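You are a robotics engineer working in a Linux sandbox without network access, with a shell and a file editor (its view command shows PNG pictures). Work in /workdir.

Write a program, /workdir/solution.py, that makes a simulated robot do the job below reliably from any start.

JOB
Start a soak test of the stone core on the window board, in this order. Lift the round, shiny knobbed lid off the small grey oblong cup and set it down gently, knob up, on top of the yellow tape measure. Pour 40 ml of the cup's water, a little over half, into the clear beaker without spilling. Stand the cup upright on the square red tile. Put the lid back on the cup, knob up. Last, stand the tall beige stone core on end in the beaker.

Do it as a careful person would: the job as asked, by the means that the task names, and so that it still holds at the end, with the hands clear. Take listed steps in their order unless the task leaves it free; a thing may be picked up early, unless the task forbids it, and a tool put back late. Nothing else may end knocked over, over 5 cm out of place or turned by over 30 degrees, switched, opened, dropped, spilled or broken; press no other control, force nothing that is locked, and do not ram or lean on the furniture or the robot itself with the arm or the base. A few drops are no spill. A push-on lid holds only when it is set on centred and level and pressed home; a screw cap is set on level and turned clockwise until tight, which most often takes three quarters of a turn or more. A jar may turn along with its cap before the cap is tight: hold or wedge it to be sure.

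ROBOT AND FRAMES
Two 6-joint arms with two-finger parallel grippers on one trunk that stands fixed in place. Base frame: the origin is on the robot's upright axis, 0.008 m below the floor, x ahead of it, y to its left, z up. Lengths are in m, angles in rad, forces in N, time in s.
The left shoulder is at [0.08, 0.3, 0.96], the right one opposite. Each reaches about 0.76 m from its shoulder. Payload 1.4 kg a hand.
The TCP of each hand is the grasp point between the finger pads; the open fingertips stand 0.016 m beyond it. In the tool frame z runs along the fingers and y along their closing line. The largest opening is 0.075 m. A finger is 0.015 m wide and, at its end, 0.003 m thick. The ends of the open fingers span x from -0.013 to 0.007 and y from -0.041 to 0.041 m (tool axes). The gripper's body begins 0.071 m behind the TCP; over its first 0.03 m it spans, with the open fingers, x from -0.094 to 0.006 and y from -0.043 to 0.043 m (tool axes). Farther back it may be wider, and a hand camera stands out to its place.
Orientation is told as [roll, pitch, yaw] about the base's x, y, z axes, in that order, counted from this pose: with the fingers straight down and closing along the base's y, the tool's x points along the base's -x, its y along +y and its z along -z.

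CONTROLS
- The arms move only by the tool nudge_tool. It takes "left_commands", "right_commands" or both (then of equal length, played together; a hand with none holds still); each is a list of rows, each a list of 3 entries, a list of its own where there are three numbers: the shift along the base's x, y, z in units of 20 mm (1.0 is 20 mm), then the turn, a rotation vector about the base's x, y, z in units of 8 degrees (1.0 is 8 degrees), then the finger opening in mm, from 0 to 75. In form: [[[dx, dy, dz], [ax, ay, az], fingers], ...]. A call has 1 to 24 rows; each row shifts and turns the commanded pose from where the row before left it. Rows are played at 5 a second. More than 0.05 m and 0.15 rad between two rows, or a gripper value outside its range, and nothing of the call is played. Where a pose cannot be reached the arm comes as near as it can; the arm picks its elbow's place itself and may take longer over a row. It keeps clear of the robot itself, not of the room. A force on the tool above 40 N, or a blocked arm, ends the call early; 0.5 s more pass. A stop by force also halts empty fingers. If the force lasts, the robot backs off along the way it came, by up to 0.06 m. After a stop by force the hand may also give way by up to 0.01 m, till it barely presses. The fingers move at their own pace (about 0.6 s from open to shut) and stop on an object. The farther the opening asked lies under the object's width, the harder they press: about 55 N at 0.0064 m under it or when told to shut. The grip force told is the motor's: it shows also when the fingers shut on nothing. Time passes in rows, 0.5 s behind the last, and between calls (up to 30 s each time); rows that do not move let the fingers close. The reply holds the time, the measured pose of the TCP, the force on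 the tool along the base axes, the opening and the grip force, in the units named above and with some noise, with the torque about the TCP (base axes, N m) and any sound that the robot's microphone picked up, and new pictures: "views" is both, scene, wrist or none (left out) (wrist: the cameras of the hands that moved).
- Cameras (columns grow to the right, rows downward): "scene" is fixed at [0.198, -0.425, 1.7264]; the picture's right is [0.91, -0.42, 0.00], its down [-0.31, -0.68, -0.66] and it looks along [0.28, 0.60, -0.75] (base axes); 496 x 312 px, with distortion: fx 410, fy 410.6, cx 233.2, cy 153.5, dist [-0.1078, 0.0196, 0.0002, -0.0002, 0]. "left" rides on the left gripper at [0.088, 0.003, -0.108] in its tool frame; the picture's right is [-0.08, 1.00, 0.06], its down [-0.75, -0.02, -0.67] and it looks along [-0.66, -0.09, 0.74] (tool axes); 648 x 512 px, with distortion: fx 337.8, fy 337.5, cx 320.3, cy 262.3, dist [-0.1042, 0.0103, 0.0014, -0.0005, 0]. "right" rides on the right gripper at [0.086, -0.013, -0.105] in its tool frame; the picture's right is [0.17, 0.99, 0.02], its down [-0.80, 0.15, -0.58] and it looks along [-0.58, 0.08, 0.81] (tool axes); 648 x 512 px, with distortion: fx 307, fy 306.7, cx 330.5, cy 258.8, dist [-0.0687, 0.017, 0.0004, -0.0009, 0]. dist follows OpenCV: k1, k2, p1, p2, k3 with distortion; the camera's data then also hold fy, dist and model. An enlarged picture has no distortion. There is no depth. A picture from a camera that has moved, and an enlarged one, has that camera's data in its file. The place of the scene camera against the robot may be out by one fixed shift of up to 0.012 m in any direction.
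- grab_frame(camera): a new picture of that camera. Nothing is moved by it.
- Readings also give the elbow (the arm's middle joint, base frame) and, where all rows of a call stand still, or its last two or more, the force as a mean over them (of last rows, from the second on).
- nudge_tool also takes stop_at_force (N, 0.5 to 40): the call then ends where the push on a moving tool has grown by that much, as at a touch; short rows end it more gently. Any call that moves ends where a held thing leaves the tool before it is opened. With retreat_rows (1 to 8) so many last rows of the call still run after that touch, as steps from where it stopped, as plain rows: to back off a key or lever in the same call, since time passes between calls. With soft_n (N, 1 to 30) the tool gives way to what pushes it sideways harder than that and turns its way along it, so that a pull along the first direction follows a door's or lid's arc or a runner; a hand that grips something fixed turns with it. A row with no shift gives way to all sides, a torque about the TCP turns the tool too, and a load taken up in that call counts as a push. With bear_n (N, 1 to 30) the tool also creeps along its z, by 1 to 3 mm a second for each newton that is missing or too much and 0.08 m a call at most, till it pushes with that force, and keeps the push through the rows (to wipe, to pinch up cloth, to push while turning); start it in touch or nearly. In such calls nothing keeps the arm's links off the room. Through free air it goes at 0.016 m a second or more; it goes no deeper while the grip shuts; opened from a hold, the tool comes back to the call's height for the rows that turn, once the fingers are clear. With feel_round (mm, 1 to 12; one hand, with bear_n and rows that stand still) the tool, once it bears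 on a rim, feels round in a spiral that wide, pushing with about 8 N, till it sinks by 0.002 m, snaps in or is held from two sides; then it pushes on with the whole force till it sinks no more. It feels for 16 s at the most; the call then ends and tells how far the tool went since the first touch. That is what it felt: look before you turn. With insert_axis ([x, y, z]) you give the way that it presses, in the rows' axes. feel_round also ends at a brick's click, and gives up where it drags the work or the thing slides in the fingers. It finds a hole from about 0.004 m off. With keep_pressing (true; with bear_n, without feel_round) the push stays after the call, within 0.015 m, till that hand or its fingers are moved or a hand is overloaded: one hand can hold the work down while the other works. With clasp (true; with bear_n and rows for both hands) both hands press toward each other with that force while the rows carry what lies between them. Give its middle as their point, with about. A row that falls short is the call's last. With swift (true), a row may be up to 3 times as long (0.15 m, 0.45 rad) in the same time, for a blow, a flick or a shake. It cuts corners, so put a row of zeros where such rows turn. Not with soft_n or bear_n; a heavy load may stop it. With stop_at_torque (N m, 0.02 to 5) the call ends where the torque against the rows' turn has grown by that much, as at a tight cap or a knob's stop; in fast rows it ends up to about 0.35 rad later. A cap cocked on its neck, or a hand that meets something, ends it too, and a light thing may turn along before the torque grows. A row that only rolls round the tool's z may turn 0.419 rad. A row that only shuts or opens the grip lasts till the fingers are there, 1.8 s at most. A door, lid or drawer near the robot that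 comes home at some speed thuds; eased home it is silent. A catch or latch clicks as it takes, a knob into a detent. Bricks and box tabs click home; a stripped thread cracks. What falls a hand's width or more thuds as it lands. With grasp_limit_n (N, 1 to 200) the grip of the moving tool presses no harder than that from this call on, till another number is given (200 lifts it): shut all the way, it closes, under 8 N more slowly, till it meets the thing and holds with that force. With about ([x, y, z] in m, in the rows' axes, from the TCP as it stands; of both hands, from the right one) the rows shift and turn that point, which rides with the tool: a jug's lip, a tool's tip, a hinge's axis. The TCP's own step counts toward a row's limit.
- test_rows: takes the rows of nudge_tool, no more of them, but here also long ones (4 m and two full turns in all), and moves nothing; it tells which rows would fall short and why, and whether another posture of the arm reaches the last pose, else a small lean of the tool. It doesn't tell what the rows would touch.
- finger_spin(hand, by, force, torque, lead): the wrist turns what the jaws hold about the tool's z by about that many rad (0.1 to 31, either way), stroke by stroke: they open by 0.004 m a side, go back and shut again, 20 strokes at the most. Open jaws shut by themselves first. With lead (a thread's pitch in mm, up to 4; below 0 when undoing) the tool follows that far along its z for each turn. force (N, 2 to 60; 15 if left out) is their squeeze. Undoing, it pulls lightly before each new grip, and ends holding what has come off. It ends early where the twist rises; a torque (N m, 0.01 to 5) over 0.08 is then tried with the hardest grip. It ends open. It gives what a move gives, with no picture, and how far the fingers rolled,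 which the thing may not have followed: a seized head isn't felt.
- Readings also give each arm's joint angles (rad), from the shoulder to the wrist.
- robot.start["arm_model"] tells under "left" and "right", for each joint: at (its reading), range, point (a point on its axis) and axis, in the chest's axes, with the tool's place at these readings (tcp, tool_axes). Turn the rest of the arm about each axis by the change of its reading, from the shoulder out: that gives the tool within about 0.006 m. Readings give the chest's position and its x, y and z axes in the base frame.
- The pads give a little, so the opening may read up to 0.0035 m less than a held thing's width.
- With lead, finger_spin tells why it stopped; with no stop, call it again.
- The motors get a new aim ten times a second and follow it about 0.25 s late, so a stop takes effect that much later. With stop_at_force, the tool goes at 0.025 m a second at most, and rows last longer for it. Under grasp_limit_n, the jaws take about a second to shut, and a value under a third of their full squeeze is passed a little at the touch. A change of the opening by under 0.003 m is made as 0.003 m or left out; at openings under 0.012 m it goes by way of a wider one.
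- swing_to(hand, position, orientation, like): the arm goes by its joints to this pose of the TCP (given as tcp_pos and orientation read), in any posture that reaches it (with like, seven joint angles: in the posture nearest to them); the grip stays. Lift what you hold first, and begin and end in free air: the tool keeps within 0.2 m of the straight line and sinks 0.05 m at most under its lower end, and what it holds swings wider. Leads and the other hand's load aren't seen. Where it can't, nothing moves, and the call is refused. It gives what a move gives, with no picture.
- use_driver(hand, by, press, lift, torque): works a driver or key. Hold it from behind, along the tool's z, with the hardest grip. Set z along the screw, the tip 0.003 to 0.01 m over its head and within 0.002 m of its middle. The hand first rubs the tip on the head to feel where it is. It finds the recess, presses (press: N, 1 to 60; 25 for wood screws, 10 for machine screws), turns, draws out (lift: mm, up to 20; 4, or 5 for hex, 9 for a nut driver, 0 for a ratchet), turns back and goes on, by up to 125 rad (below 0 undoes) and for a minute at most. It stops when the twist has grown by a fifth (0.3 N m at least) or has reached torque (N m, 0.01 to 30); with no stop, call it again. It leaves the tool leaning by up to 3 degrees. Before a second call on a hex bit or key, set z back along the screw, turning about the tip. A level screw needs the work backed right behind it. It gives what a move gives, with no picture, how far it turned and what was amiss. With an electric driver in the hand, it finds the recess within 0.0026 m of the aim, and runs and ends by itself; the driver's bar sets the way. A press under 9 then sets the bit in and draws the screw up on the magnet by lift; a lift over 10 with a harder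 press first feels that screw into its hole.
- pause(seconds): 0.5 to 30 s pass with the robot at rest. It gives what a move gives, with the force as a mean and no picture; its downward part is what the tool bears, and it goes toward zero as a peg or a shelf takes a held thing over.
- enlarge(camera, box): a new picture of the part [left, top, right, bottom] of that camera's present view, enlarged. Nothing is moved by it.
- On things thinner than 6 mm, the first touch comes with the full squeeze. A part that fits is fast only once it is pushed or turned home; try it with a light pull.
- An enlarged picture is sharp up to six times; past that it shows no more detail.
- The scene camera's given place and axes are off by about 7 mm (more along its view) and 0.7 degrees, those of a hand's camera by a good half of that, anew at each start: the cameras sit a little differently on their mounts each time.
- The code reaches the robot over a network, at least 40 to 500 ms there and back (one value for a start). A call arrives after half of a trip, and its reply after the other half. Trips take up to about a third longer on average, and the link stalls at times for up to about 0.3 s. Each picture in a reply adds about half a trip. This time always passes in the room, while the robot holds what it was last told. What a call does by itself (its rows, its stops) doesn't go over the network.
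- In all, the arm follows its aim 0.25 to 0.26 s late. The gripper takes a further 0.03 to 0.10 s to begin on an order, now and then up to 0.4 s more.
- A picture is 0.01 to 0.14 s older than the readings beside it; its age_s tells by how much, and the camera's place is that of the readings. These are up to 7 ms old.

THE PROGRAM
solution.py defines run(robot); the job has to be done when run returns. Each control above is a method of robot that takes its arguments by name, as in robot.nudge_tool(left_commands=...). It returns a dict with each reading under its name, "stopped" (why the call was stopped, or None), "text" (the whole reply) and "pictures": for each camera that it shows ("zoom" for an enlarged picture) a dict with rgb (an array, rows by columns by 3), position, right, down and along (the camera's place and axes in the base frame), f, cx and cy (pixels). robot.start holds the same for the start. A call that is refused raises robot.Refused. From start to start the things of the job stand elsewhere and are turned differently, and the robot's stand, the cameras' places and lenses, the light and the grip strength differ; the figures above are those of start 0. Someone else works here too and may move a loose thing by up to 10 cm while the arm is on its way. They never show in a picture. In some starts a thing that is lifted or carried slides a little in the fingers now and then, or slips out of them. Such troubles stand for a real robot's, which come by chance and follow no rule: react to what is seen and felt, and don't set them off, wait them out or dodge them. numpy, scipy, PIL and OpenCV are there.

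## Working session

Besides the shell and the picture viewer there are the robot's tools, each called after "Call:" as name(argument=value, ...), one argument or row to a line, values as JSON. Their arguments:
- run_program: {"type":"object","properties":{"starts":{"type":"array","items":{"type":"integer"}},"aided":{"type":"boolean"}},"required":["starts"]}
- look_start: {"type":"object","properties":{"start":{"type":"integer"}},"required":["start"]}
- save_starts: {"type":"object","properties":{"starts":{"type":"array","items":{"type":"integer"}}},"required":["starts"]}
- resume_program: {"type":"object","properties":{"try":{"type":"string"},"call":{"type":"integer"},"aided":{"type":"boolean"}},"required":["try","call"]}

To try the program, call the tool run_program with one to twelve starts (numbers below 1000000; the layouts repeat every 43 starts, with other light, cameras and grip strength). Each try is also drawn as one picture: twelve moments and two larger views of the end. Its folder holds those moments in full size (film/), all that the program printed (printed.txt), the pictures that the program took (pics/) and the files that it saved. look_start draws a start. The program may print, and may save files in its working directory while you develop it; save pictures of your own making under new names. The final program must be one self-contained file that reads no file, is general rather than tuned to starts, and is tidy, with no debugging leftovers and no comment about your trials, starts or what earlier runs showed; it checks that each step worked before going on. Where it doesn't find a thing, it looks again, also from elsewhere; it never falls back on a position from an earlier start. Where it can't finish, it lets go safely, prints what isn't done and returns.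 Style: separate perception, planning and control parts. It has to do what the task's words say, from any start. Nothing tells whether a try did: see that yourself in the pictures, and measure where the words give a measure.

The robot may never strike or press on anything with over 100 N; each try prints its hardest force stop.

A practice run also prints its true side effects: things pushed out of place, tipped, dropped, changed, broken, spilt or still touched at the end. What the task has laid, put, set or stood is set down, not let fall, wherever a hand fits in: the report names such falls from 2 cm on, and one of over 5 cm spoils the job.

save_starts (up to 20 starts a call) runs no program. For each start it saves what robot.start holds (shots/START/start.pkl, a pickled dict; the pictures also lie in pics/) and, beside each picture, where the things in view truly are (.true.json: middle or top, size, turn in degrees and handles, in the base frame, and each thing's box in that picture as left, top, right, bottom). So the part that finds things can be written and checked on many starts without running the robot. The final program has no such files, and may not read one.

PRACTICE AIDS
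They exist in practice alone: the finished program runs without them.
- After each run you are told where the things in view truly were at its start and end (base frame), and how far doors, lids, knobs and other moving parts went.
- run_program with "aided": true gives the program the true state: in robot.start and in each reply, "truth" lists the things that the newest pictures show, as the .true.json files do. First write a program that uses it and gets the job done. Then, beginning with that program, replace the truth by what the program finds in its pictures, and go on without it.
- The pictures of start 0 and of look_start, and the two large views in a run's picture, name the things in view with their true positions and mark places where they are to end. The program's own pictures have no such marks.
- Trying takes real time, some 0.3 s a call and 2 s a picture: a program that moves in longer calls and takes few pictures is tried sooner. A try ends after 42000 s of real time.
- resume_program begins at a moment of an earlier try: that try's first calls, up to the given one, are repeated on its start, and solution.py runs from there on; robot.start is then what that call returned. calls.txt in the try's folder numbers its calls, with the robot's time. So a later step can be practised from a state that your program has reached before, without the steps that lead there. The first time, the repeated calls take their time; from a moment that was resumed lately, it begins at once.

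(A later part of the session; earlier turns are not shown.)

```bash
cd /workdir && cat src/50_planning.py
```

```text
# ======================================================================================
# Planning
# ======================================================================================

SPINS = pose(rotation=about(2, np.arange(0, 360, 10) * DEG))
STAND_OFF, LIFT = 0.07, 0.025
NO_CARGO = np.zeros((0, 3))


def backed(tools, distance=STAND_OFF):
    """Tool poses drawn back along their fingers."""
    return shifted(tools, -distance * tools[..., :3, 2])


def cheapest(options):
    return min(options, key=lambda option: option.cost)


def same_poses(thing):
    """The poses in which a thing looks just as it stands."""
    return thing.pose @ SPINS[::1 if thing.shape.round else len(SPINS) // 2]


def turned_like(thing, frame):
    """Of the poses in which a thing looks as it stands, the one that is turned like a frame."""
    frames = same_poses(thing)
    return frames[(frames[:, :3, 0] @ frame[:3, 0]).argmax()]


def squared(grip, grasp):
    """A thing's pose in the tool frame, once the fingers have shut on it near a grasp."""
    off = grip @ grasp
    return pose(off[:3, 3] * [1, 0, 1], about(1, np.arctan2(-off[2, 0], off[0, 0]))) @ inv(grasp)


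@dataclass
class Grasps:
    """The tool's poses in a thing's frame, and their costs, for gripping a width with a force."""
    tools: np.ndarray
    costs: np.ndarray
    width: float
    force: float

    @property
    def opening(self):
        """How wide the fingers open for them."""
        return self.width + 0.014

    @classmethod
    def by_knob(cls):
        pitch = np.arange(20, 66, 5)
        tools = backed(pose(0.022 * UP, aimed(pitch * DEG, 0)), 0.009)
        return cls(tools, ((pitch - 35) / 20)**2, 0.019, 40)

    @classmethod
    def across_cup(cls):
        pitch, offset, height = grid(np.arange(10, 71, 10), [-0.02, -0.003, 0.014], [0.056, 0.064])
        lever = offset - (0.071 - height) * np.tan(pitch * DEG)
        costs = ((pitch - 40) / 50)**2 + (lever / 0.025)**2 + 50 * (height - 0.056)
        return cls(pose(np.c_[offset, 0 * offset, height], aimed(pitch * DEG, 0)), costs, 0.06, 45)

    @classmethod
    def by_cup_wall(cls):
        """For moving the cup out of a place where the hand has no room around it."""
        pitch, heading, end = grid([30, 40, 50], [0, np.pi], [0, 1])
        walls = pose(rotation=about(2, end * np.pi / 2)) @ pose(
            [0, 0.0282, 0.068] + np.outer(end, [0, 0.02, 0]), about(0, -HOLLOW.SLOPE))
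        tools = walls @ pose(rotation=aimed(pitch * DEG, heading))
        return cls(tools, 4 + ((pitch - 35) / 30)**2, 0.003, 45)

    @classmethod
    def across_core(cls):
        pitch, height = grid(np.arange(30, 91, 10), [0.116, 0.128])
        costs = ((pitch - 50) / 50)**2 + (height - 0.116) / 0.04
        return cls(pose(np.outer(height, UP), aimed(pitch * DEG, 0)), costs, 0.056, 60)


GRASPS = {LID: [Grasps.by_knob()], CORE: [Grasps.across_core()],
          CUP: [Grasps.across_cup(), Grasps.by_cup_wall()]}


def pouring(beaker, side, heading, veer, tilt):
    """The cup's poses with its lip over the beaker, as low as the beaker's rim lets it be.

    It is tilted toward a side of its own, which points to a heading; that veers as it tilts.
    """
    side, heading, tilt = np.broadcast_arrays(side, heading + veer * (1 - tilt), tilt)
    rotation = about(2, heading) @ about(1, tilt) @ about(2, -side)
    lip = HOLLOW.rim[(about(2, side)[..., 0] @ HOLLOW.rim.T).argmax(-1)]
    frames = pose(beaker.top - 0.01 * about(2, heading)[..., 0], rotation) @ pose(-lip)
    points = apply(frames, np.linspace(lip, lip * [0.93, 0.88, 0], 12, axis=-2)) - beaker.top
    outside = np.maximum(norm(points[..., :2], axis=-1) - 0.045, 0)
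    return shifted(frames, UP * (0.011 - (points[..., 2] + outside).min(-1, keepdims=True)))


@dataclass
class Hold:
    """A thing's pose, the tool's pose in the thing's frame, and what that choice costs."""
    frame: np.ndarray
    grasp: np.ndarray
    cost: float


class Planner:
    """Weighs poses and ways for a hand and its cargo, among all but the thing that it handles."""

    def __init__(self, arm, scene, thing, opening, cargo=NO_CARGO):
        self.linkage, self.blocks = arm.errors.linkage, arm.blocks
        self.board, self.laden = scene.board, len(cargo) > 0
        column = self.linkage.base + np.r_[ring(-0.3, 0.06, count=12), ring(0.1, 0.06, count=12)]
        other_arm = AT_REST * [1, -np.sign(self.linkage.base[1]), 1]
        self.obstacles = [*scene.obstacles(thing), *map(Solid, (other_arm, DECK, column))]
        stalk = np.linspace(arm.mount[:3, 3], MOTOR.mean(0), 5)
        self.points = np.vstack([*both_fingers(np.r_[FINGER, skin(FINGER, 0.03)], opening),
                                 skin(PALM, 0.04), MOTOR, stalk, apply(arm.mount, CAMERA), cargo])
        self.radii = np.r_[np.zeros(len(self.points) + len(KNUCKLE)), [ARM_RADIUS] * 4]

    def _clearance(self, tools, joints):
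        _, places, axes = self.linkage.forward(joints)
        _, elbow, wrist, swivel = np.moveaxis(places, -2, 0)
        x, y = axes[..., 4, :], axes[..., 3, :]
        knuckle = apply(pose(swivel, np.stack([x, y, np.cross(x, y)], -1)), KNUCKLE)
        links = np.stack([swivel, wrist, (3 * wrist + elbow) / 4, (wrist + elbow) / 2], -2)
        points = np.float32(np.concatenate([apply(tools, self.points), knuckle, links], -2))
        return np.stack([(solid.distance(points, 0.08) - self.radii).min(-1)
                         for solid in self.obstacles], -1)

    def _overhangs(self, tools):
        """Whether the cargo would miss the board if it fell."""
        return self.laden & ~self.board.covers(tools[..., :3, 3], 0.04)

    def _blocked(self, joints):
        """How often the arm was held up near each path."""
        return sum((norm(joints - block, axis=-1) < 0.25).any(-1) for block in self.blocks)

    def costs(self, paths, extra=0.0, most=12):
        """What each path costs in closeness to joint limits and obstacles; inf if it won't do.

        Only the most promising paths are tested for obstacles, more only if none of these do.
        """
        joints, spare = self.linkage.inverse(paths)
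        spare = spare.min(-1)
        strain = np.where(spare > 0.02, extra + (0.08 / np.maximum(spare, 0.02))**2, np.inf)
        strain += 0.1 * (joints[..., 4:]**2).sum(-1).mean(-1) + 5 * self._blocked(joints)
        costs, order = np.full(len(paths), np.inf), np.argsort(strain)[:np.isfinite(strain).sum()]
        for first in range(0, len(order), most):
            some = order[first:first + most]
            if strain[some[0]] > costs.min() - 0.5 * first / most:
                break
            room = self._clearance(paths[some], joints[some]).min(-2)
            crowding = ((0.016 / room)**2 - 0.16).sum(-1)
            costs[some] = np.where(room.min(-1) > 0.004, strain[some] + crowding, np.inf)
        return costs

    def allows(self, path):
        """Whether a path is just about within reach and clear."""
        joints, spare = self.linkage.inverse(path)
        return spare.min() > 0 and self._clearance(path, joints).min() > 0.001

    def hold(self, frames, choices, extra=0.0, rise=LIFT):
        """The best of a thing's poses and of its grasps, for taking it up or setting it down."""
        tools = (frames[:, None] @ choices).reshape(-1, 4, 4)
        stations = [backed(tools), backed(tools, STAND_OFF / 2), tools, shifted(tools, UP * rise)]
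        costs = self.costs(np.stack(stations, 1), np.tile(extra, len(frames)))
        frame, grasp = divmod(costs.argmin(), len(choices))
        return Hold(frames[frame], choices[grasp], costs.min())

    def pour(self, beaker, grasp):
        """The side, heading and veer for pouring with a grasp, and the cost."""
        ways = np.column_stack(grid(np.array([-58, -45, -32, 32, 45, 58]) * DEG,
                                    np.arange(0, 360, 20) * DEG, [-0.7, 0, 0.7]))
        frames = pouring(beaker, *ways.T[..., None], np.array([0, 20, 35, 45, 55, 69]) * DEG)
        costs = self.costs(frames @ grasp, abs(abs(ways[:, 0]) - 45 * DEG))
        return ways[costs.argmin()], costs.min()

    def route(self, start, goal):
        """A clear path: direct, or lifted, drawn in and turned into line with the arm."""
        reach = max(norm((end[:3, 3] - self.linkage.base)[:2]) for end in (start, goal))
        radii = {0.17, *(max(reach - pull, 0.21) for pull in (0, 0.05, 0.12, 0.22, 1))}
        paths = np.array([self._detour(start, goal, *how) for how in product(
            (-1, 0, 0.03, 0.06, 0.1, 0.15), radii, (0, 0.7))])
        steps = norm(np.diff(paths[..., :3, 3], axis=1, prepend=paths[:, :1, :3, 3]), axis=2)
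        joints, spares = self.linkage.inverse(paths)
        efforts = ((steps * (1 + self._overhangs(paths))).sum(1) + self._blocked(joints)
                   + 0.05 * abs(np.diff(joints, axis=1)).sum((1, 2)))
        efforts[spares.min(1) < min(0.02, *spares[0, [0, -1]]) - 0.01] = np.inf
        best, least = None, np.inf
        for k in np.argsort(efforts):
            if efforts[k] >= least:
                break
            room = self._clearance(paths[k], joints[k])
            cost = efforts[k] + self._risk(room, steps[k].cumsum()[:, None])
            if cost < least:
                best, least = paths[k], cost
        if best is None:
            raise Trouble("there is no clear way for the hand")
        return best

    def _detour(self, start, goal, lift, radius, ease):
        base, height = self.linkage.base, max(start[2, 3], goal[2, 3]) + lift
        outward = [(end[:3, 3] - base) * [1, 1, 0] for end in (start, goal)]
        first, second = (
            pose(end[:3, 3] + UP * max(height - end[2, 3], 0) + out * min(radius / norm(out) - 1, 0),
                 about(2, ease * np.arcsin(end[:3, 1] @ out / norm(out))) @ end[:3, :3])
            for end, out in zip((start, goal), outward))
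        return np.vstack([line(start, first, count=8), arc(first, second, base),
                          line(second, goal, count=8)])

    @staticmethod
    def _risk(room, run):
        """A path has to have room, less so near its ends if these are tight."""
        wanted = np.minimum(np.minimum(room[0] + run / 5, room[-1] + (run[-1] - run) / 5), 0.027)
        if (room < np.minimum(np.minimum(room[0], room[-1]) - 0.004, 0.005)).any():
            return np.inf
        return (np.maximum(wanted - room, 0).max(0)**2).sum() / 0.02**2

    def outlook(self, tools, shown, near):
        """Of poses that show these shares of something, a good one close to a pose."""
        away = step_between(near, tools)
        extra = (8 * norm(away[:, :3], axis=1) + norm(away[:, 3:], axis=1) + self._overhangs(tools)
                 + np.interp(shown, [0.3, 0.6, 1], [15, 1.6, 0], left=np.inf))
        costs = self.costs(tools[:, None], extra / 3)
        if np.isinf(costs.min()):
            raise NoOutlook("there is no place to look from")
        return tools[costs.argmin()]


def viewpoints(arm, target, laden):
    """Tool poses with a target before the camera; a laden hand tilts no more than it has to."""
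    headings = bearing(target - arm.errors.linkage.base) + np.arange(-45, 46, 15) * DEG
    if laden:
        rotation = arm.aim[:3, :3] @ about(1, max(115 * DEG - lean(arm.aim), 0))
        rotations = about(2, headings + np.pi / 2 - bearing(rotation[:, 1])) @ rotation
    else:
        rotations = aimed(*grid(np.arange(10, 51, 8) * DEG, headings[1::2]))
    spots = grid([0.07, 0.04, 0.01, -0.03], np.linspace(-0.1, 0.1, 5), np.arange(0.03, 0.32, 0.04))
    return (pose(target, rotations)[:, None] @ pose(-np.column_stack(spots))).reshape(-1, 4, 4)


@dataclass
class Place:
    """Where a thing is to stand: on a base, or without one at a spot of the board."""
    base: Thing = None
    spot: np.ndarray = None
    inside: bool = False

    @property
    def point(self):
        if self.base is None:
            return self.spot[:3, 3]
        return self.base.foot + BEAKER_FLOOR * UP if self.inside else self.base.top

    @property
    def rise(self):
        """How high over it a thing has to arrive."""
        return 0.11 if self.inside else LIFT

    def holds(self, thing):
        """Whether a thing stands there, well within the edges of the base."""
        if self.base is None:
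            return norm(thing.foot - self.point) < 0.02
        off = abs((thing.foot - self.point) @ self.base.pose[:3, :3])
        leeway = {CUP: (0.008, 0.0045), TILE: (0.02, 0.02)}.get(self.base.shape, (0.011, 0.011))
        return not thing.missing and (off < (*leeway, 0.006)).all()

    def frames(self, thing):
        """The poses that a thing may have there."""
        if self.base is None:
            return same_poses(replace(thing, pose=self.spot))
        return pose(self.point) @ SPINS


@dataclass
class Move:
    """An arm takes a thing with a hold, which is one of some grasps, to bring it to a place."""
    arm: object
    thing: Thing
    grasps: Grasps
    hold: Hold
    place: Place
    cost: float


class Tactics:
    """Chooses the arm and the grasp for a task, and a move that makes way for it if need be."""

    SECOND_ARM, DETOUR = 1.0, 3.0

    def __init__(self, scene, arms):
        self.scene, self.arms = scene, arms

    def next_move(self, thing, place, pour=False):
        """The move that brings a thing to a place, or the one that has to come before it."""
        core = self.scene.core
        uses = {arm: self._uses(arm, thing, place, pour) + k * self.SECOND_ARM
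                for k, arm in enumerate(self.arms)}
        fair = min(costs.min() for costs in uses.values()) + self.DETOUR + 1
        best = self._first_move(thing, place, uses, fair)
        if best.cost > fair + self.DETOUR and thing is not core:
            with core.supposed(shifted(core.pose, -UP)):
                freed = self._first_move(thing, place, uses, fair)

            def afterwards():
                planner, hold = self._planner(freed.arm, thing, freed.grasps), freed.hold
                if norm(core.foot - freed.place.point) < 0.1:
                    return np.inf
                return freed.cost + planner.hold(hold.frame[None], hold.grasp[None]).cost

            if freed.cost + self.DETOUR < best.cost:
                best = cheapest([best, *self._detours(core, afterwards)])
        if np.isinf(best.cost):
            raise NoPlan(f"no hand can bring the {thing.name} to its place")
        return best

    def parking(self, hand):
        """A free spot close by where a hand can set down what it holds."""
        def cost(place, crowding):
            hold = planner.hold(place.frames(thing), inv(hand.grip)[None])
            return hold.cost + crowding + 10 * norm(place.point - thing.foot)

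        thing = hand.held
        planner = self._planner(hand, thing, hand.grasps)
        return min(self._free_spots(thing), key=lambda option: cost(*option))[0]

    def _first_move(self, thing, place, uses, fair):
        """The thing goes to its place at once if that costs little, else maybe by a free spot."""
        def direct():
            holds = {arm: self._planner(arm, thing, grasps).hold(same_poses(thing), grasps.tools, use)
                     for arm, use in uses.items()}
            return cheapest(Move(arm, thing, grasps, hold, place, hold.cost)
                            for arm, hold in holds.items())

        grasps = GRASPS[thing.shape][0]
        move = direct()
        if move.cost < fair:
            return move
        return cheapest([move, *self._detours(thing, lambda: direct().cost)])

    def _planner(self, arm, thing, grasps, cargo=NO_CARGO):
        return Planner(arm, self.scene, thing, grasps.opening, cargo)

    def _each_grasp(self, arm, thing, grasps, frames, rise=LIFT):
        planner = self._planner(arm, thing, grasps)
        return [planner.hold(frames, tool[None], cost, rise)
                for tool, cost in zip(grasps.tools, grasps.costs)]

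    def _uses(self, arm, thing, place, pour):
        """What each grasp costs once the thing is in the hand."""
        grasps = GRASPS[thing.shape][0]
        holds = self._each_grasp(arm, thing, grasps, place.frames(thing), place.rise)
        for hold in holds:
            if pour and np.isfinite(hold.cost):
                cargo = apply(inv(hold.grasp), thing.shape.skin)
                planner = self._planner(arm, thing, grasps, cargo)
                hold.cost += planner.pour(self.scene.beaker, hold.grasp)[1]
        return np.array([hold.cost for hold in holds])

    def _detours(self, thing, afterwards):
        """Moves of a thing to free spots, each with the cost of what follows."""
        spots = []
        for place, crowding in self._free_spots(thing):
            with thing.supposed(place.spot):
                spots.append((place, self.DETOUR + crowding + afterwards()))
        for arm, grasps in product(self.arms, GRASPS[thing.shape]):
            planner = self._planner(arm, thing, grasps)
            takes = self._each_grasp(arm, thing, grasps, same_poses(thing))
            for place, later in spots:
                costs = [take.cost + later for take in takes]
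                put = planner.hold(place.frames(thing), grasps.tools, costs)
                hold = next(take for take in takes if np.array_equal(take.grasp, put.grasp))
                yield Move(arm, thing, grasps, hold, place, put.cost)

    def _free_spots(self, thing):
        """Places on the bare board between the job's things, and how crowded each one is."""
        board = self.scene.board
        ends = [apply(inv(board.frame), each.foot)[1] for each in self.scene.things]
        own = np.clip(apply(inv(board.frame), thing.foot), [0.07, 0, 0], [0.2, 1, 0])
        others = grid(np.arange(0.07, 0.22, 0.02), np.arange(min(ends) + 0.05, max(ends), 0.02), 0)
        points = apply(board.frame, np.r_[[own], np.column_stack(others)])
        radius = norm(thing.shape.corners[:, :2], axis=1).max()
        room = np.min([solid.distance(points + 0.015 * UP, 0.12)
                       for solid in self.scene.obstacles(thing)[1:]], 0) - radius
        free = (room > 0.012) & board.covers(points, 0.055)
        chosen = [0] if free[0] else []
        for k in np.argsort(-room + 0.05 * norm(points - thing.foot, axis=1)):
            if free[k] and all(norm(points[k] - points[j]) > 0.05 for j in chosen):
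                chosen.append(k)
        headings = bearing(points - np.mean([arm.errors.linkage.base for arm in self.arms], 0))
        return [(Place(spot=pose(points[k], about(2, headings[k] + yaw))), (0.02 / room[k])**2)
                for k in chosen[:14] for yaw in ([0] if thing.shape.round else [-0.6, 0, 0.6])]
```

```bash
cd /workdir && cat src/70_arm.py src/75_hand.py
```

```text
# ======================================================================================
# Control: one arm
# ======================================================================================

BRISK, STEADY, SLOW, GENTLE = 0.18, 0.12, 0.06, 0.02
ROW_TIME = 0.2


class Arm:
    """Moves a hand to true poses, in spite of its soft joints and their friction."""

    # How far each joint sags under a load (rad per N m), and rests short of its command: always
    # (rad), and besides by a share of its sag.
    SOFTNESS = np.array([0.0125] * 3 + [0.1] * 3)
    LAG = np.array([0.004, 0.007, 0.008, 0.006, 0.0055, 0.004])
    DRAG = np.array([0, 0.12, 0.16, 0.05, 0.05, 0])
    LEVERS = np.array([0.2, 0.2, 0.2, 0.15, 0.15, 0.15])

    def __init__(self, robot, side):
        self.robot, self.side = robot, side
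        self.errors = ArmErrors(Linkage(robot.start, side))
        self.opening, self.load, self.lost = WIDE_OPEN, 0.0, False
        self.way, self.trim, self.blocks = np.zeros(6), np.zeros(6), []
        self._read(robot.start)
        self.command = self.aim = self.posture.tool
        self.mount = inv(self.posture.tool) @ camera_pose(robot.start["pictures"][side])
        self.view = View(robot.start["pictures"][side], self.errors, self.posture)

    @property
    def tool(self):
        """The tool's true pose."""
        return self.errors.true_tool(self.posture)

    def picture(self):
        """A new view from the hand's camera."""
        picture = self.robot.grab_frame(camera=self.side)["pictures"][self.side]
        self._note(camera_pose(picture) @ inv(self.mount), self.posture.opening)
        self.view = View(picture, self.errors, self.posture)
        return self.view

    def close_up(self, points):
        """An enlarged view of the part of the last picture that shows some points."""
        pixels = self.view.project(points)
        corners = np.clip([pixels.min(0) - 10, pixels.max(0) + 10], 0, self.view.lens.size - 1)
        reply = self.robot.enlarge(camera=self.side, box=corners.astype(int).ravel().tolist())
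        return View(reply["pictures"]["zoom"], self.errors, self.posture)

    def follow(self, path, speed):
        """Move along true tool poses, setting off and arriving softly."""
        path = np.r_[line(self.aim, path[0])[:-1], path]
        joints, steps = self._joints(path), step_between(path[:-1], path[1:])
        effort = np.max([norm(steps[:, :3], axis=1), 0.25 * norm(steps[:, 3:], axis=1),
                         (self.LEVERS * abs(np.diff(joints, axis=0))).max(1)], axis=0)
        run = np.r_[0, np.cumsum(effort + 1e-9)]
        rows = np.arange(int(np.ceil(run[-1] / speed / ROW_TIME)) + 2)
        pace = np.minimum(np.minimum(rows + 1, len(rows) - rows - 0.5), 3)
        marks = run[-1] * np.cumsum(pace) / pace.sum()
        self._play(np.column_stack([np.interp(marks, run, each) for each in joints.T]))

    def move(self, goal, speed=SLOW):
        """Move straight to a true tool pose."""
        self.follow(goal[None], speed)

    def swing(self, goal):
        """Swing round the arm's base to a true tool pose."""
        self.follow(arc(self.aim, goal, self.errors.linkage.base), BRISK)

    def fold(self, goal):
        """Draw the hand straight in first, and only then swing it round to a pose."""
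        base = self.errors.linkage.base
        angle = bearing(self.aim[:3, 3] - base) - bearing(goal[:3, 3] - base)
        self.follow(arc(pose(base, about(2, angle)) @ shifted(goal, -base), goal, base), BRISK)

    def settle(self, goal, tolerance, point=(0, 0, 0)):
        """Work a point of the tool to where it belongs at a pose close by."""
        if norm(self.tool[:3, 3] - self.aim[:3, 3]) > 0.02:
            raise Trouble(f"something holds up the {self.side} hand")
        wanted = self._joints(goal)
        for _ in range(5):
            if norm(apply(self.tool, point) - apply(goal, point)) < tolerance:
                return
            miss = wanted - self._joints(self.tool)
            turning = (miss * self.way < 0) & (abs(miss) > 0.002)
            moved = wanted - self._joints(self.aim)
            self.trim = self.trim + np.where(turning, 0.3, 0.9) * (miss - moved)
            self.way, self.aim = np.where(turning, np.sign(miss), self.way), goal
            self._play([wanted])

    def set_fingers(self, opening, **options):
        """Open or shut the fingers, and wait for them."""
        self.opening = opening
        self._send(self._holding_command()[None], **options)

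    def bear(self, load):
        """Take up a load (kg) on the spot, or hand it over."""
        loads = np.linspace(self.load, load, 2 + int(abs(load - self.load) / 0.2))[1:]
        self.load = load
        self._play([self._joints(self.aim)] * len(loads), loads)

    def weigh(self):
        """Work out the load from how far the joints give."""
        joints = self.posture.joints
        given = joints - self.errors.nominal.inverse(self.command)[0] + self.LAG * self.way
        sag = self._sag(joints) - self.DRAG * abs(self._sag(joints)) * self.way
        self.load = max(given @ sag / (sag @ sag), 0)

    def _sag(self, joints):
        return self.SOFTNESS * self.errors.nominal.torques(joints, 1.0, np.zeros(4))

    def _joints(self, tools):
        return self.errors.linkage.inverse(tools)[0]

    def _read(self, reply):
        rotation = Rotation.from_euler("xyz", reply[self.side + "_orientation"]).as_matrix()
        self._note(pose(reply[self.side + "_tcp_pos"], rotation @ FINGERS_DOWN),
                   reply[self.side + "_opening"])

    def _note(self, tool, opening):
        joints = self.errors.nominal.inverse(tool)[0]
        self.posture = Posture(tool, joints, opening, self.load, self.way)

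    def _play(self, joints, loads=()):
        """Go through true joint angles, one set to a row."""
        commands, last = [], self._joints(self.aim)
        for angles, load in zip_longest(joints, loads, fillvalue=self.load):
            self.way = np.clip(self.way + (angles - last) / 0.002, -1, 1)
            self.trim, last = self.trim * np.exp(-norm(angles - last) / 0.3), angles
            sag = load * self._sag(angles)
            commands.append(angles - self.errors.offsets(angles, load, self.way) - sag
                            + (self.LAG + self.DRAG * abs(sag)) * self.way + self.trim)
        self.aim = self.errors.linkage.forward(last)[0]
        self._send(self.errors.nominal.forward(np.array(commands))[0])

    def _send(self, commands, **options):
        rows = []
        for step in step_between(np.r_[[self.command], commands[:-1]], commands):
            parts = 1 + int(max(norm(step[:3]) / 0.049, norm(step[3:]) / 0.147))
            rows += parts * [[(step[:3] / parts / 0.02).tolist(),
                              (step[3:] / parts / (8 * DEG)).tolist(), 1000 * self.opening]]
        self.command = commands[-1]
        for first in range(0, len(rows), 24):
            reply = self.robot.nudge_tool(
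                **{self.side + "_commands": rows[first:first + 24]}, **options)
            self._read(reply)
            self._check(reply)

    def _check(self, reply):
        """If a call was cut short, take up the arm's present pose as its aim."""
        stopped = reply["stopped"]
        if stopped or "out of reach" in reply["text"]:
            self.command = self.posture.tool if stopped else self._holding_command()
            self.aim, self.trim = self.tool, np.zeros(6)
            self.lost = "left the tool" in (stopped or "")
            if not self.lost:
                self.blocks.append(self.posture.joints)
            raise Trouble(f"the {self.side} arm stopped: {stopped or 'a pose was out of reach'}")

    def _holding_command(self):
        joints = self.posture.joints
        return self.errors.nominal.forward(joints - self.load * self._sag(joints))[0]
# ======================================================================================
# Control: looking, taking, pouring and setting down
# ======================================================================================

def expect(thing, before):
    """Make sure that a thing still stands where it was."""
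    if thing.missing or norm(thing.foot - before[:3, 3]) > 0.012:
        raise Trouble(f"the {thing.name} isn't where it was")


class Hand(Arm):
    """An arm at work on the board.

    The grip is the held thing's pose in the tool frame; slid is how far that has changed.
    """

    MOST_SLIDE = 0.012

    def __init__(self, robot, side):
        super().__init__(robot, side)
        self.scene = self.held = self.grasps = self.grip = None
        self.slid = 0.0

    def planner(self, laden=True):
        cargo = apply(self.grip, self.held.shape.skin) if self.held and laden else NO_CARGO
        opening = max(self.opening, self.posture.opening)
        return Planner(self, self.scene, self.held, opening, cargo)

    def go(self, goal):
        """Go to a pose round whatever is in the way."""
        if norm(step_between(self.aim, goal)) > 1e-3:
            self.follow(self.planner().route(self.aim, goal), STEADY if self.held else BRISK)

    def look(self):
        """Take a picture and learn from it; gives the things that it showed."""
        view = self.picture()
        self._feel_grip()
        if self.held:
            grip = seat(view, self.held, self.grip)
            if grip is None:
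                self.slid += self.MOST_SLIDE
            else:
                self.slid += norm((inv(grip) - inv(self.grip))[:3, 3])
                self.grip = grip
            self.held.pose = view.tool @ self.grip
        return self.scene.update(view, self.held)

    def _feel_grip(self):
        thing = self.held
        if thing and (self.lost or self.posture.opening < self.grasps.width - 0.012):
            thing.pose, thing.missing = self.tool @ self.grip, True
            thing.foot[2] = self.scene.board.height
            self.held, self.load, self.lost = None, 0.0, False
            raise Trouble(f"the {thing.name} slipped out of the fingers")

    def _expect_firm(self):
        if self.slid >= self.MOST_SLIDE:
            raise BadGrip(f"the {self.held.name} has slid in the fingers")

    def face(self, thing, near, suits=None):
        """Go where the camera shows a thing, close to a pose; suits may rule out camera places."""
        tools = np.r_[[near], viewpoints(self, (thing.foot + thing.top) / 2, bool(self.held))]
        camera = self.view.carried_to(np.eye(4))
        cargo = self.held.solids(self.grip) if self.held else []
        points = apply(thing.pose, thing.shape.corners)
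        seen, eyes = camera.sees(apply(inv(tools), points), cargo), apply(tools, camera.eye)
        lifted = np.broadcast_to(points + 0.003 * UP, (*seen.shape, 3))
        for solid in self.scene.screens(thing, self.held, self.scene.lid):
            seen &= ~solid.hides(eyes[:, None], lifted)
        shown = seen.mean(1) * (suits(eyes) if suits else 1)
        for eye in thing.poor_eyes:
            shown *= np.where(norm(eyes - eye, axis=1) < 0.05, 0.5, 1)
        self.go(self.planner().outlook(tools, shown, near))

    def inspect(self, thing, near):
        """Look whether a thing still stands where it is thought to."""
        before = thing.pose
        self.face(thing, near)
        if thing not in self.look():
            thing.missing = True
        expect(thing, before)

    def search(self, thing, points):
        """Look for a missing thing at each of the points, each time from a new place."""
        for point in points:
            if thing.missing:
                thing.poor_eyes.append(self.view.eye)
                with suppress(Trouble):
                    self.face(replace(thing, pose=pose(point), shape=SEARCHED), self.aim)
                    self.look()
        if thing.missing:
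            raise (BadGrip if self.held else Trouble)(f"the {thing.name} can't be found")

    def measure_water(self, least=0.0):
        """Look into the standing cup; gives the volume of its water."""
        cup, low = self.scene.cup, HOLLOW.waterline(0.008)

        def suits(eyes):
            shown = HOLLOW.shows(apply(inv(cup.pose), eyes)[:, None], low).mean(1)
            return np.minimum(shown / 0.35, 1)

        before = cup.pose
        self.face(cup, self.aim, suits)
        self.look()
        expect(cup, before)
        volume = gauge(self.close_up(apply(cup.pose, cup.shape.corners)), cup)
        if volume <= least:
            cup.poor_eyes.append(self.view.eye)
            raise Trouble("the water in the cup doesn't show")
        return volume

    def take(self, move):
        """Grasp a thing and lift it."""
        thing, hold, self.grasps = move.thing, move.hold, move.grasps

        def goal():
            return turned_like(thing, hold.frame) @ hold.grasp

        self.opening = self.grasps.opening
        self.go(backed(goal()))
        if thing not in self.look() and not thing.missing:
            self.inspect(thing, self.aim)
            self.go(backed(goal()))
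        expect(thing, hold.frame)
        approach = line(backed(goal(), STAND_OFF - 0.015), shifted(goal(), 0.001 * UP))
        if not Planner(self, self.scene, thing, self.opening).allows(approach):
            raise Trouble(f"there is no room for the hand at the {thing.name}")
        self.follow(approach, SLOW)
        self.look()
        expect(thing, hold.frame)
        self.settle(goal(), 0.0025)
        self.set_fingers(0.0, grasp_limit_n=self.grasps.force)
        if abs(self.posture.opening - self.grasps.width) > 0.005:
            raise Trouble(f"the fingers missed the {thing.name}")
        self.grip = squared(inv(self.tool) @ turned_like(thing, hold.frame), hold.grasp)
        self.held, self.slid, self.lost = thing, 0.0, False
        self._lift(high=move.place.base is not None)

    def _lift(self, high):
        thing, origin = self.held, Place(spot=self.held.pose)
        self.bear(thing.mass)
        self.move(shifted(self.aim, LIFT * UP))
        self.weigh()
        self.look()
        if high and self.slid < self.MOST_SLIDE:
            self._rise()
            self.look()
        if self.slid >= self.MOST_SLIDE:
            self.put(origin)
            raise Trouble(f"the {thing.name} slid in the fingers")

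    def _rise(self):
        """Lift the held thing straight up to the height at which it is carried."""
        low = self.scene.beaker.top[2] + 0.02 - (self.aim @ self.grip)[2, 3]
        self._toward(shifted(self.aim, max(low, 0) * UP))

    def _toward(self, goal):
        """Move straight toward a pose, as far as the arm reaches."""
        path = line(self.aim, goal)
        within_reach = np.cumprod(self.errors.linkage.inverse(path[1:])[1] > 0.03).sum()
        self.follow(path[:1 + within_reach], SLOW)

    def _expect_clear(self, cost, task):
        """Make sure that a task with the held thing can be done."""
        if np.isinf(cost):
            lost_sight = any(thing.missing for thing in self.scene.things)
            raise (Trouble if lost_sight else BadGrip)(f"the hand has no room to {task}")

    def put(self, place):
        """Set the held thing down softly, let go, and make sure that it stands there."""
        thing, base = self.held, place.base
        hold = self.planner(False).hold(place.frames(thing), inv(self.grip)[None], rise=place.rise)
        self._expect_clear(hold.cost, f"set the {thing.name} down")

        def goal(rise):
            return pose(place.point + rise * UP, hold.frame[:3, :3]) @ inv(self.grip)

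        if base:
            with suppress(NoOutlook):
                self.inspect(base, goal(place.rise + 0.015))
        self.go(goal(place.rise))
        for rise in (0.105, 0.065, 0.008) if place.inside else (0.007,):
            before = base and base.pose
            self.move(goal(rise))
            self.look()
            if base:
                expect(base, before)
                self.settle(goal(rise), 0.002, self.grip[:3, 3])
        self.move(goal(-0.003), GENTLE)
        self.let_go()
        self.inspect(thing, self.aim)
        if not place.holds(thing):
            raise Trouble(f"the {thing.name} doesn't stand well in its place")

    def let_go(self):
        """Hand the weight over to what is underneath, open the fingers and draw them back."""
        thing, self.held = self.held, None
        self.bear(0.0)
        thing.pose = self.tool @ self.grip
        self.set_fingers(self.grasps.opening)
        self.move(backed(self.aim))

    def back_off(self):
        """After trouble, get clear of the things nearby."""
        with suppress(Trouble):
            self._feel_grip()
        if self.held:
            self._rise()
        else:
            if not self.opening:
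                self.set_fingers(self.grasps.opening)
            self._toward(backed(self.aim))

    def pour(self, water, keep):
        """Tilt the cup over the beaker till it keeps only so much of its water."""
        beaker = self.scene.beaker
        way, cost = self.planner().pour(beaker, inv(self.grip))
        self._expect_clear(cost, "tilt the cup over the beaker")

        def tools(tilts):
            return pouring(beaker, *way, tilts) @ inv(self.grip)

        def tilt_for(capacity):
            return HOLLOW.tilt_for(capacity, way[0])

        self.inspect(beaker, tools(0))
        self._expect_firm()
        self.go(tools(0))
        before, tilt, last = beaker.pose, tilt_for(water.left) - 9 * DEG, tilt_for(keep)
        done = [tools(np.linspace(0, tilt, 12))]
        try:
            self.follow(done[-1], STEADY)
            self.look()
            expect(beaker, before)
            self.settle(tools(tilt), 0.005)
            more, water.left = last - tilt - 3 * DEG, None
            for _ in range(5):
                done.append(tools(np.linspace(tilt, tilt + more, 6)))
                self.follow(done[-1], GENTLE)
                self.look()
                tilt += more
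                more = last - tilt_for(HOLLOW.capacity(self.held.pose[:3, :3]))
                if more < 0.4 * DEG:
                    break
            self.robot.pause(seconds=1)
        finally:
            if self.held and not self.lost:
                self.follow(np.vstack(done)[::-1], STEADY)
```

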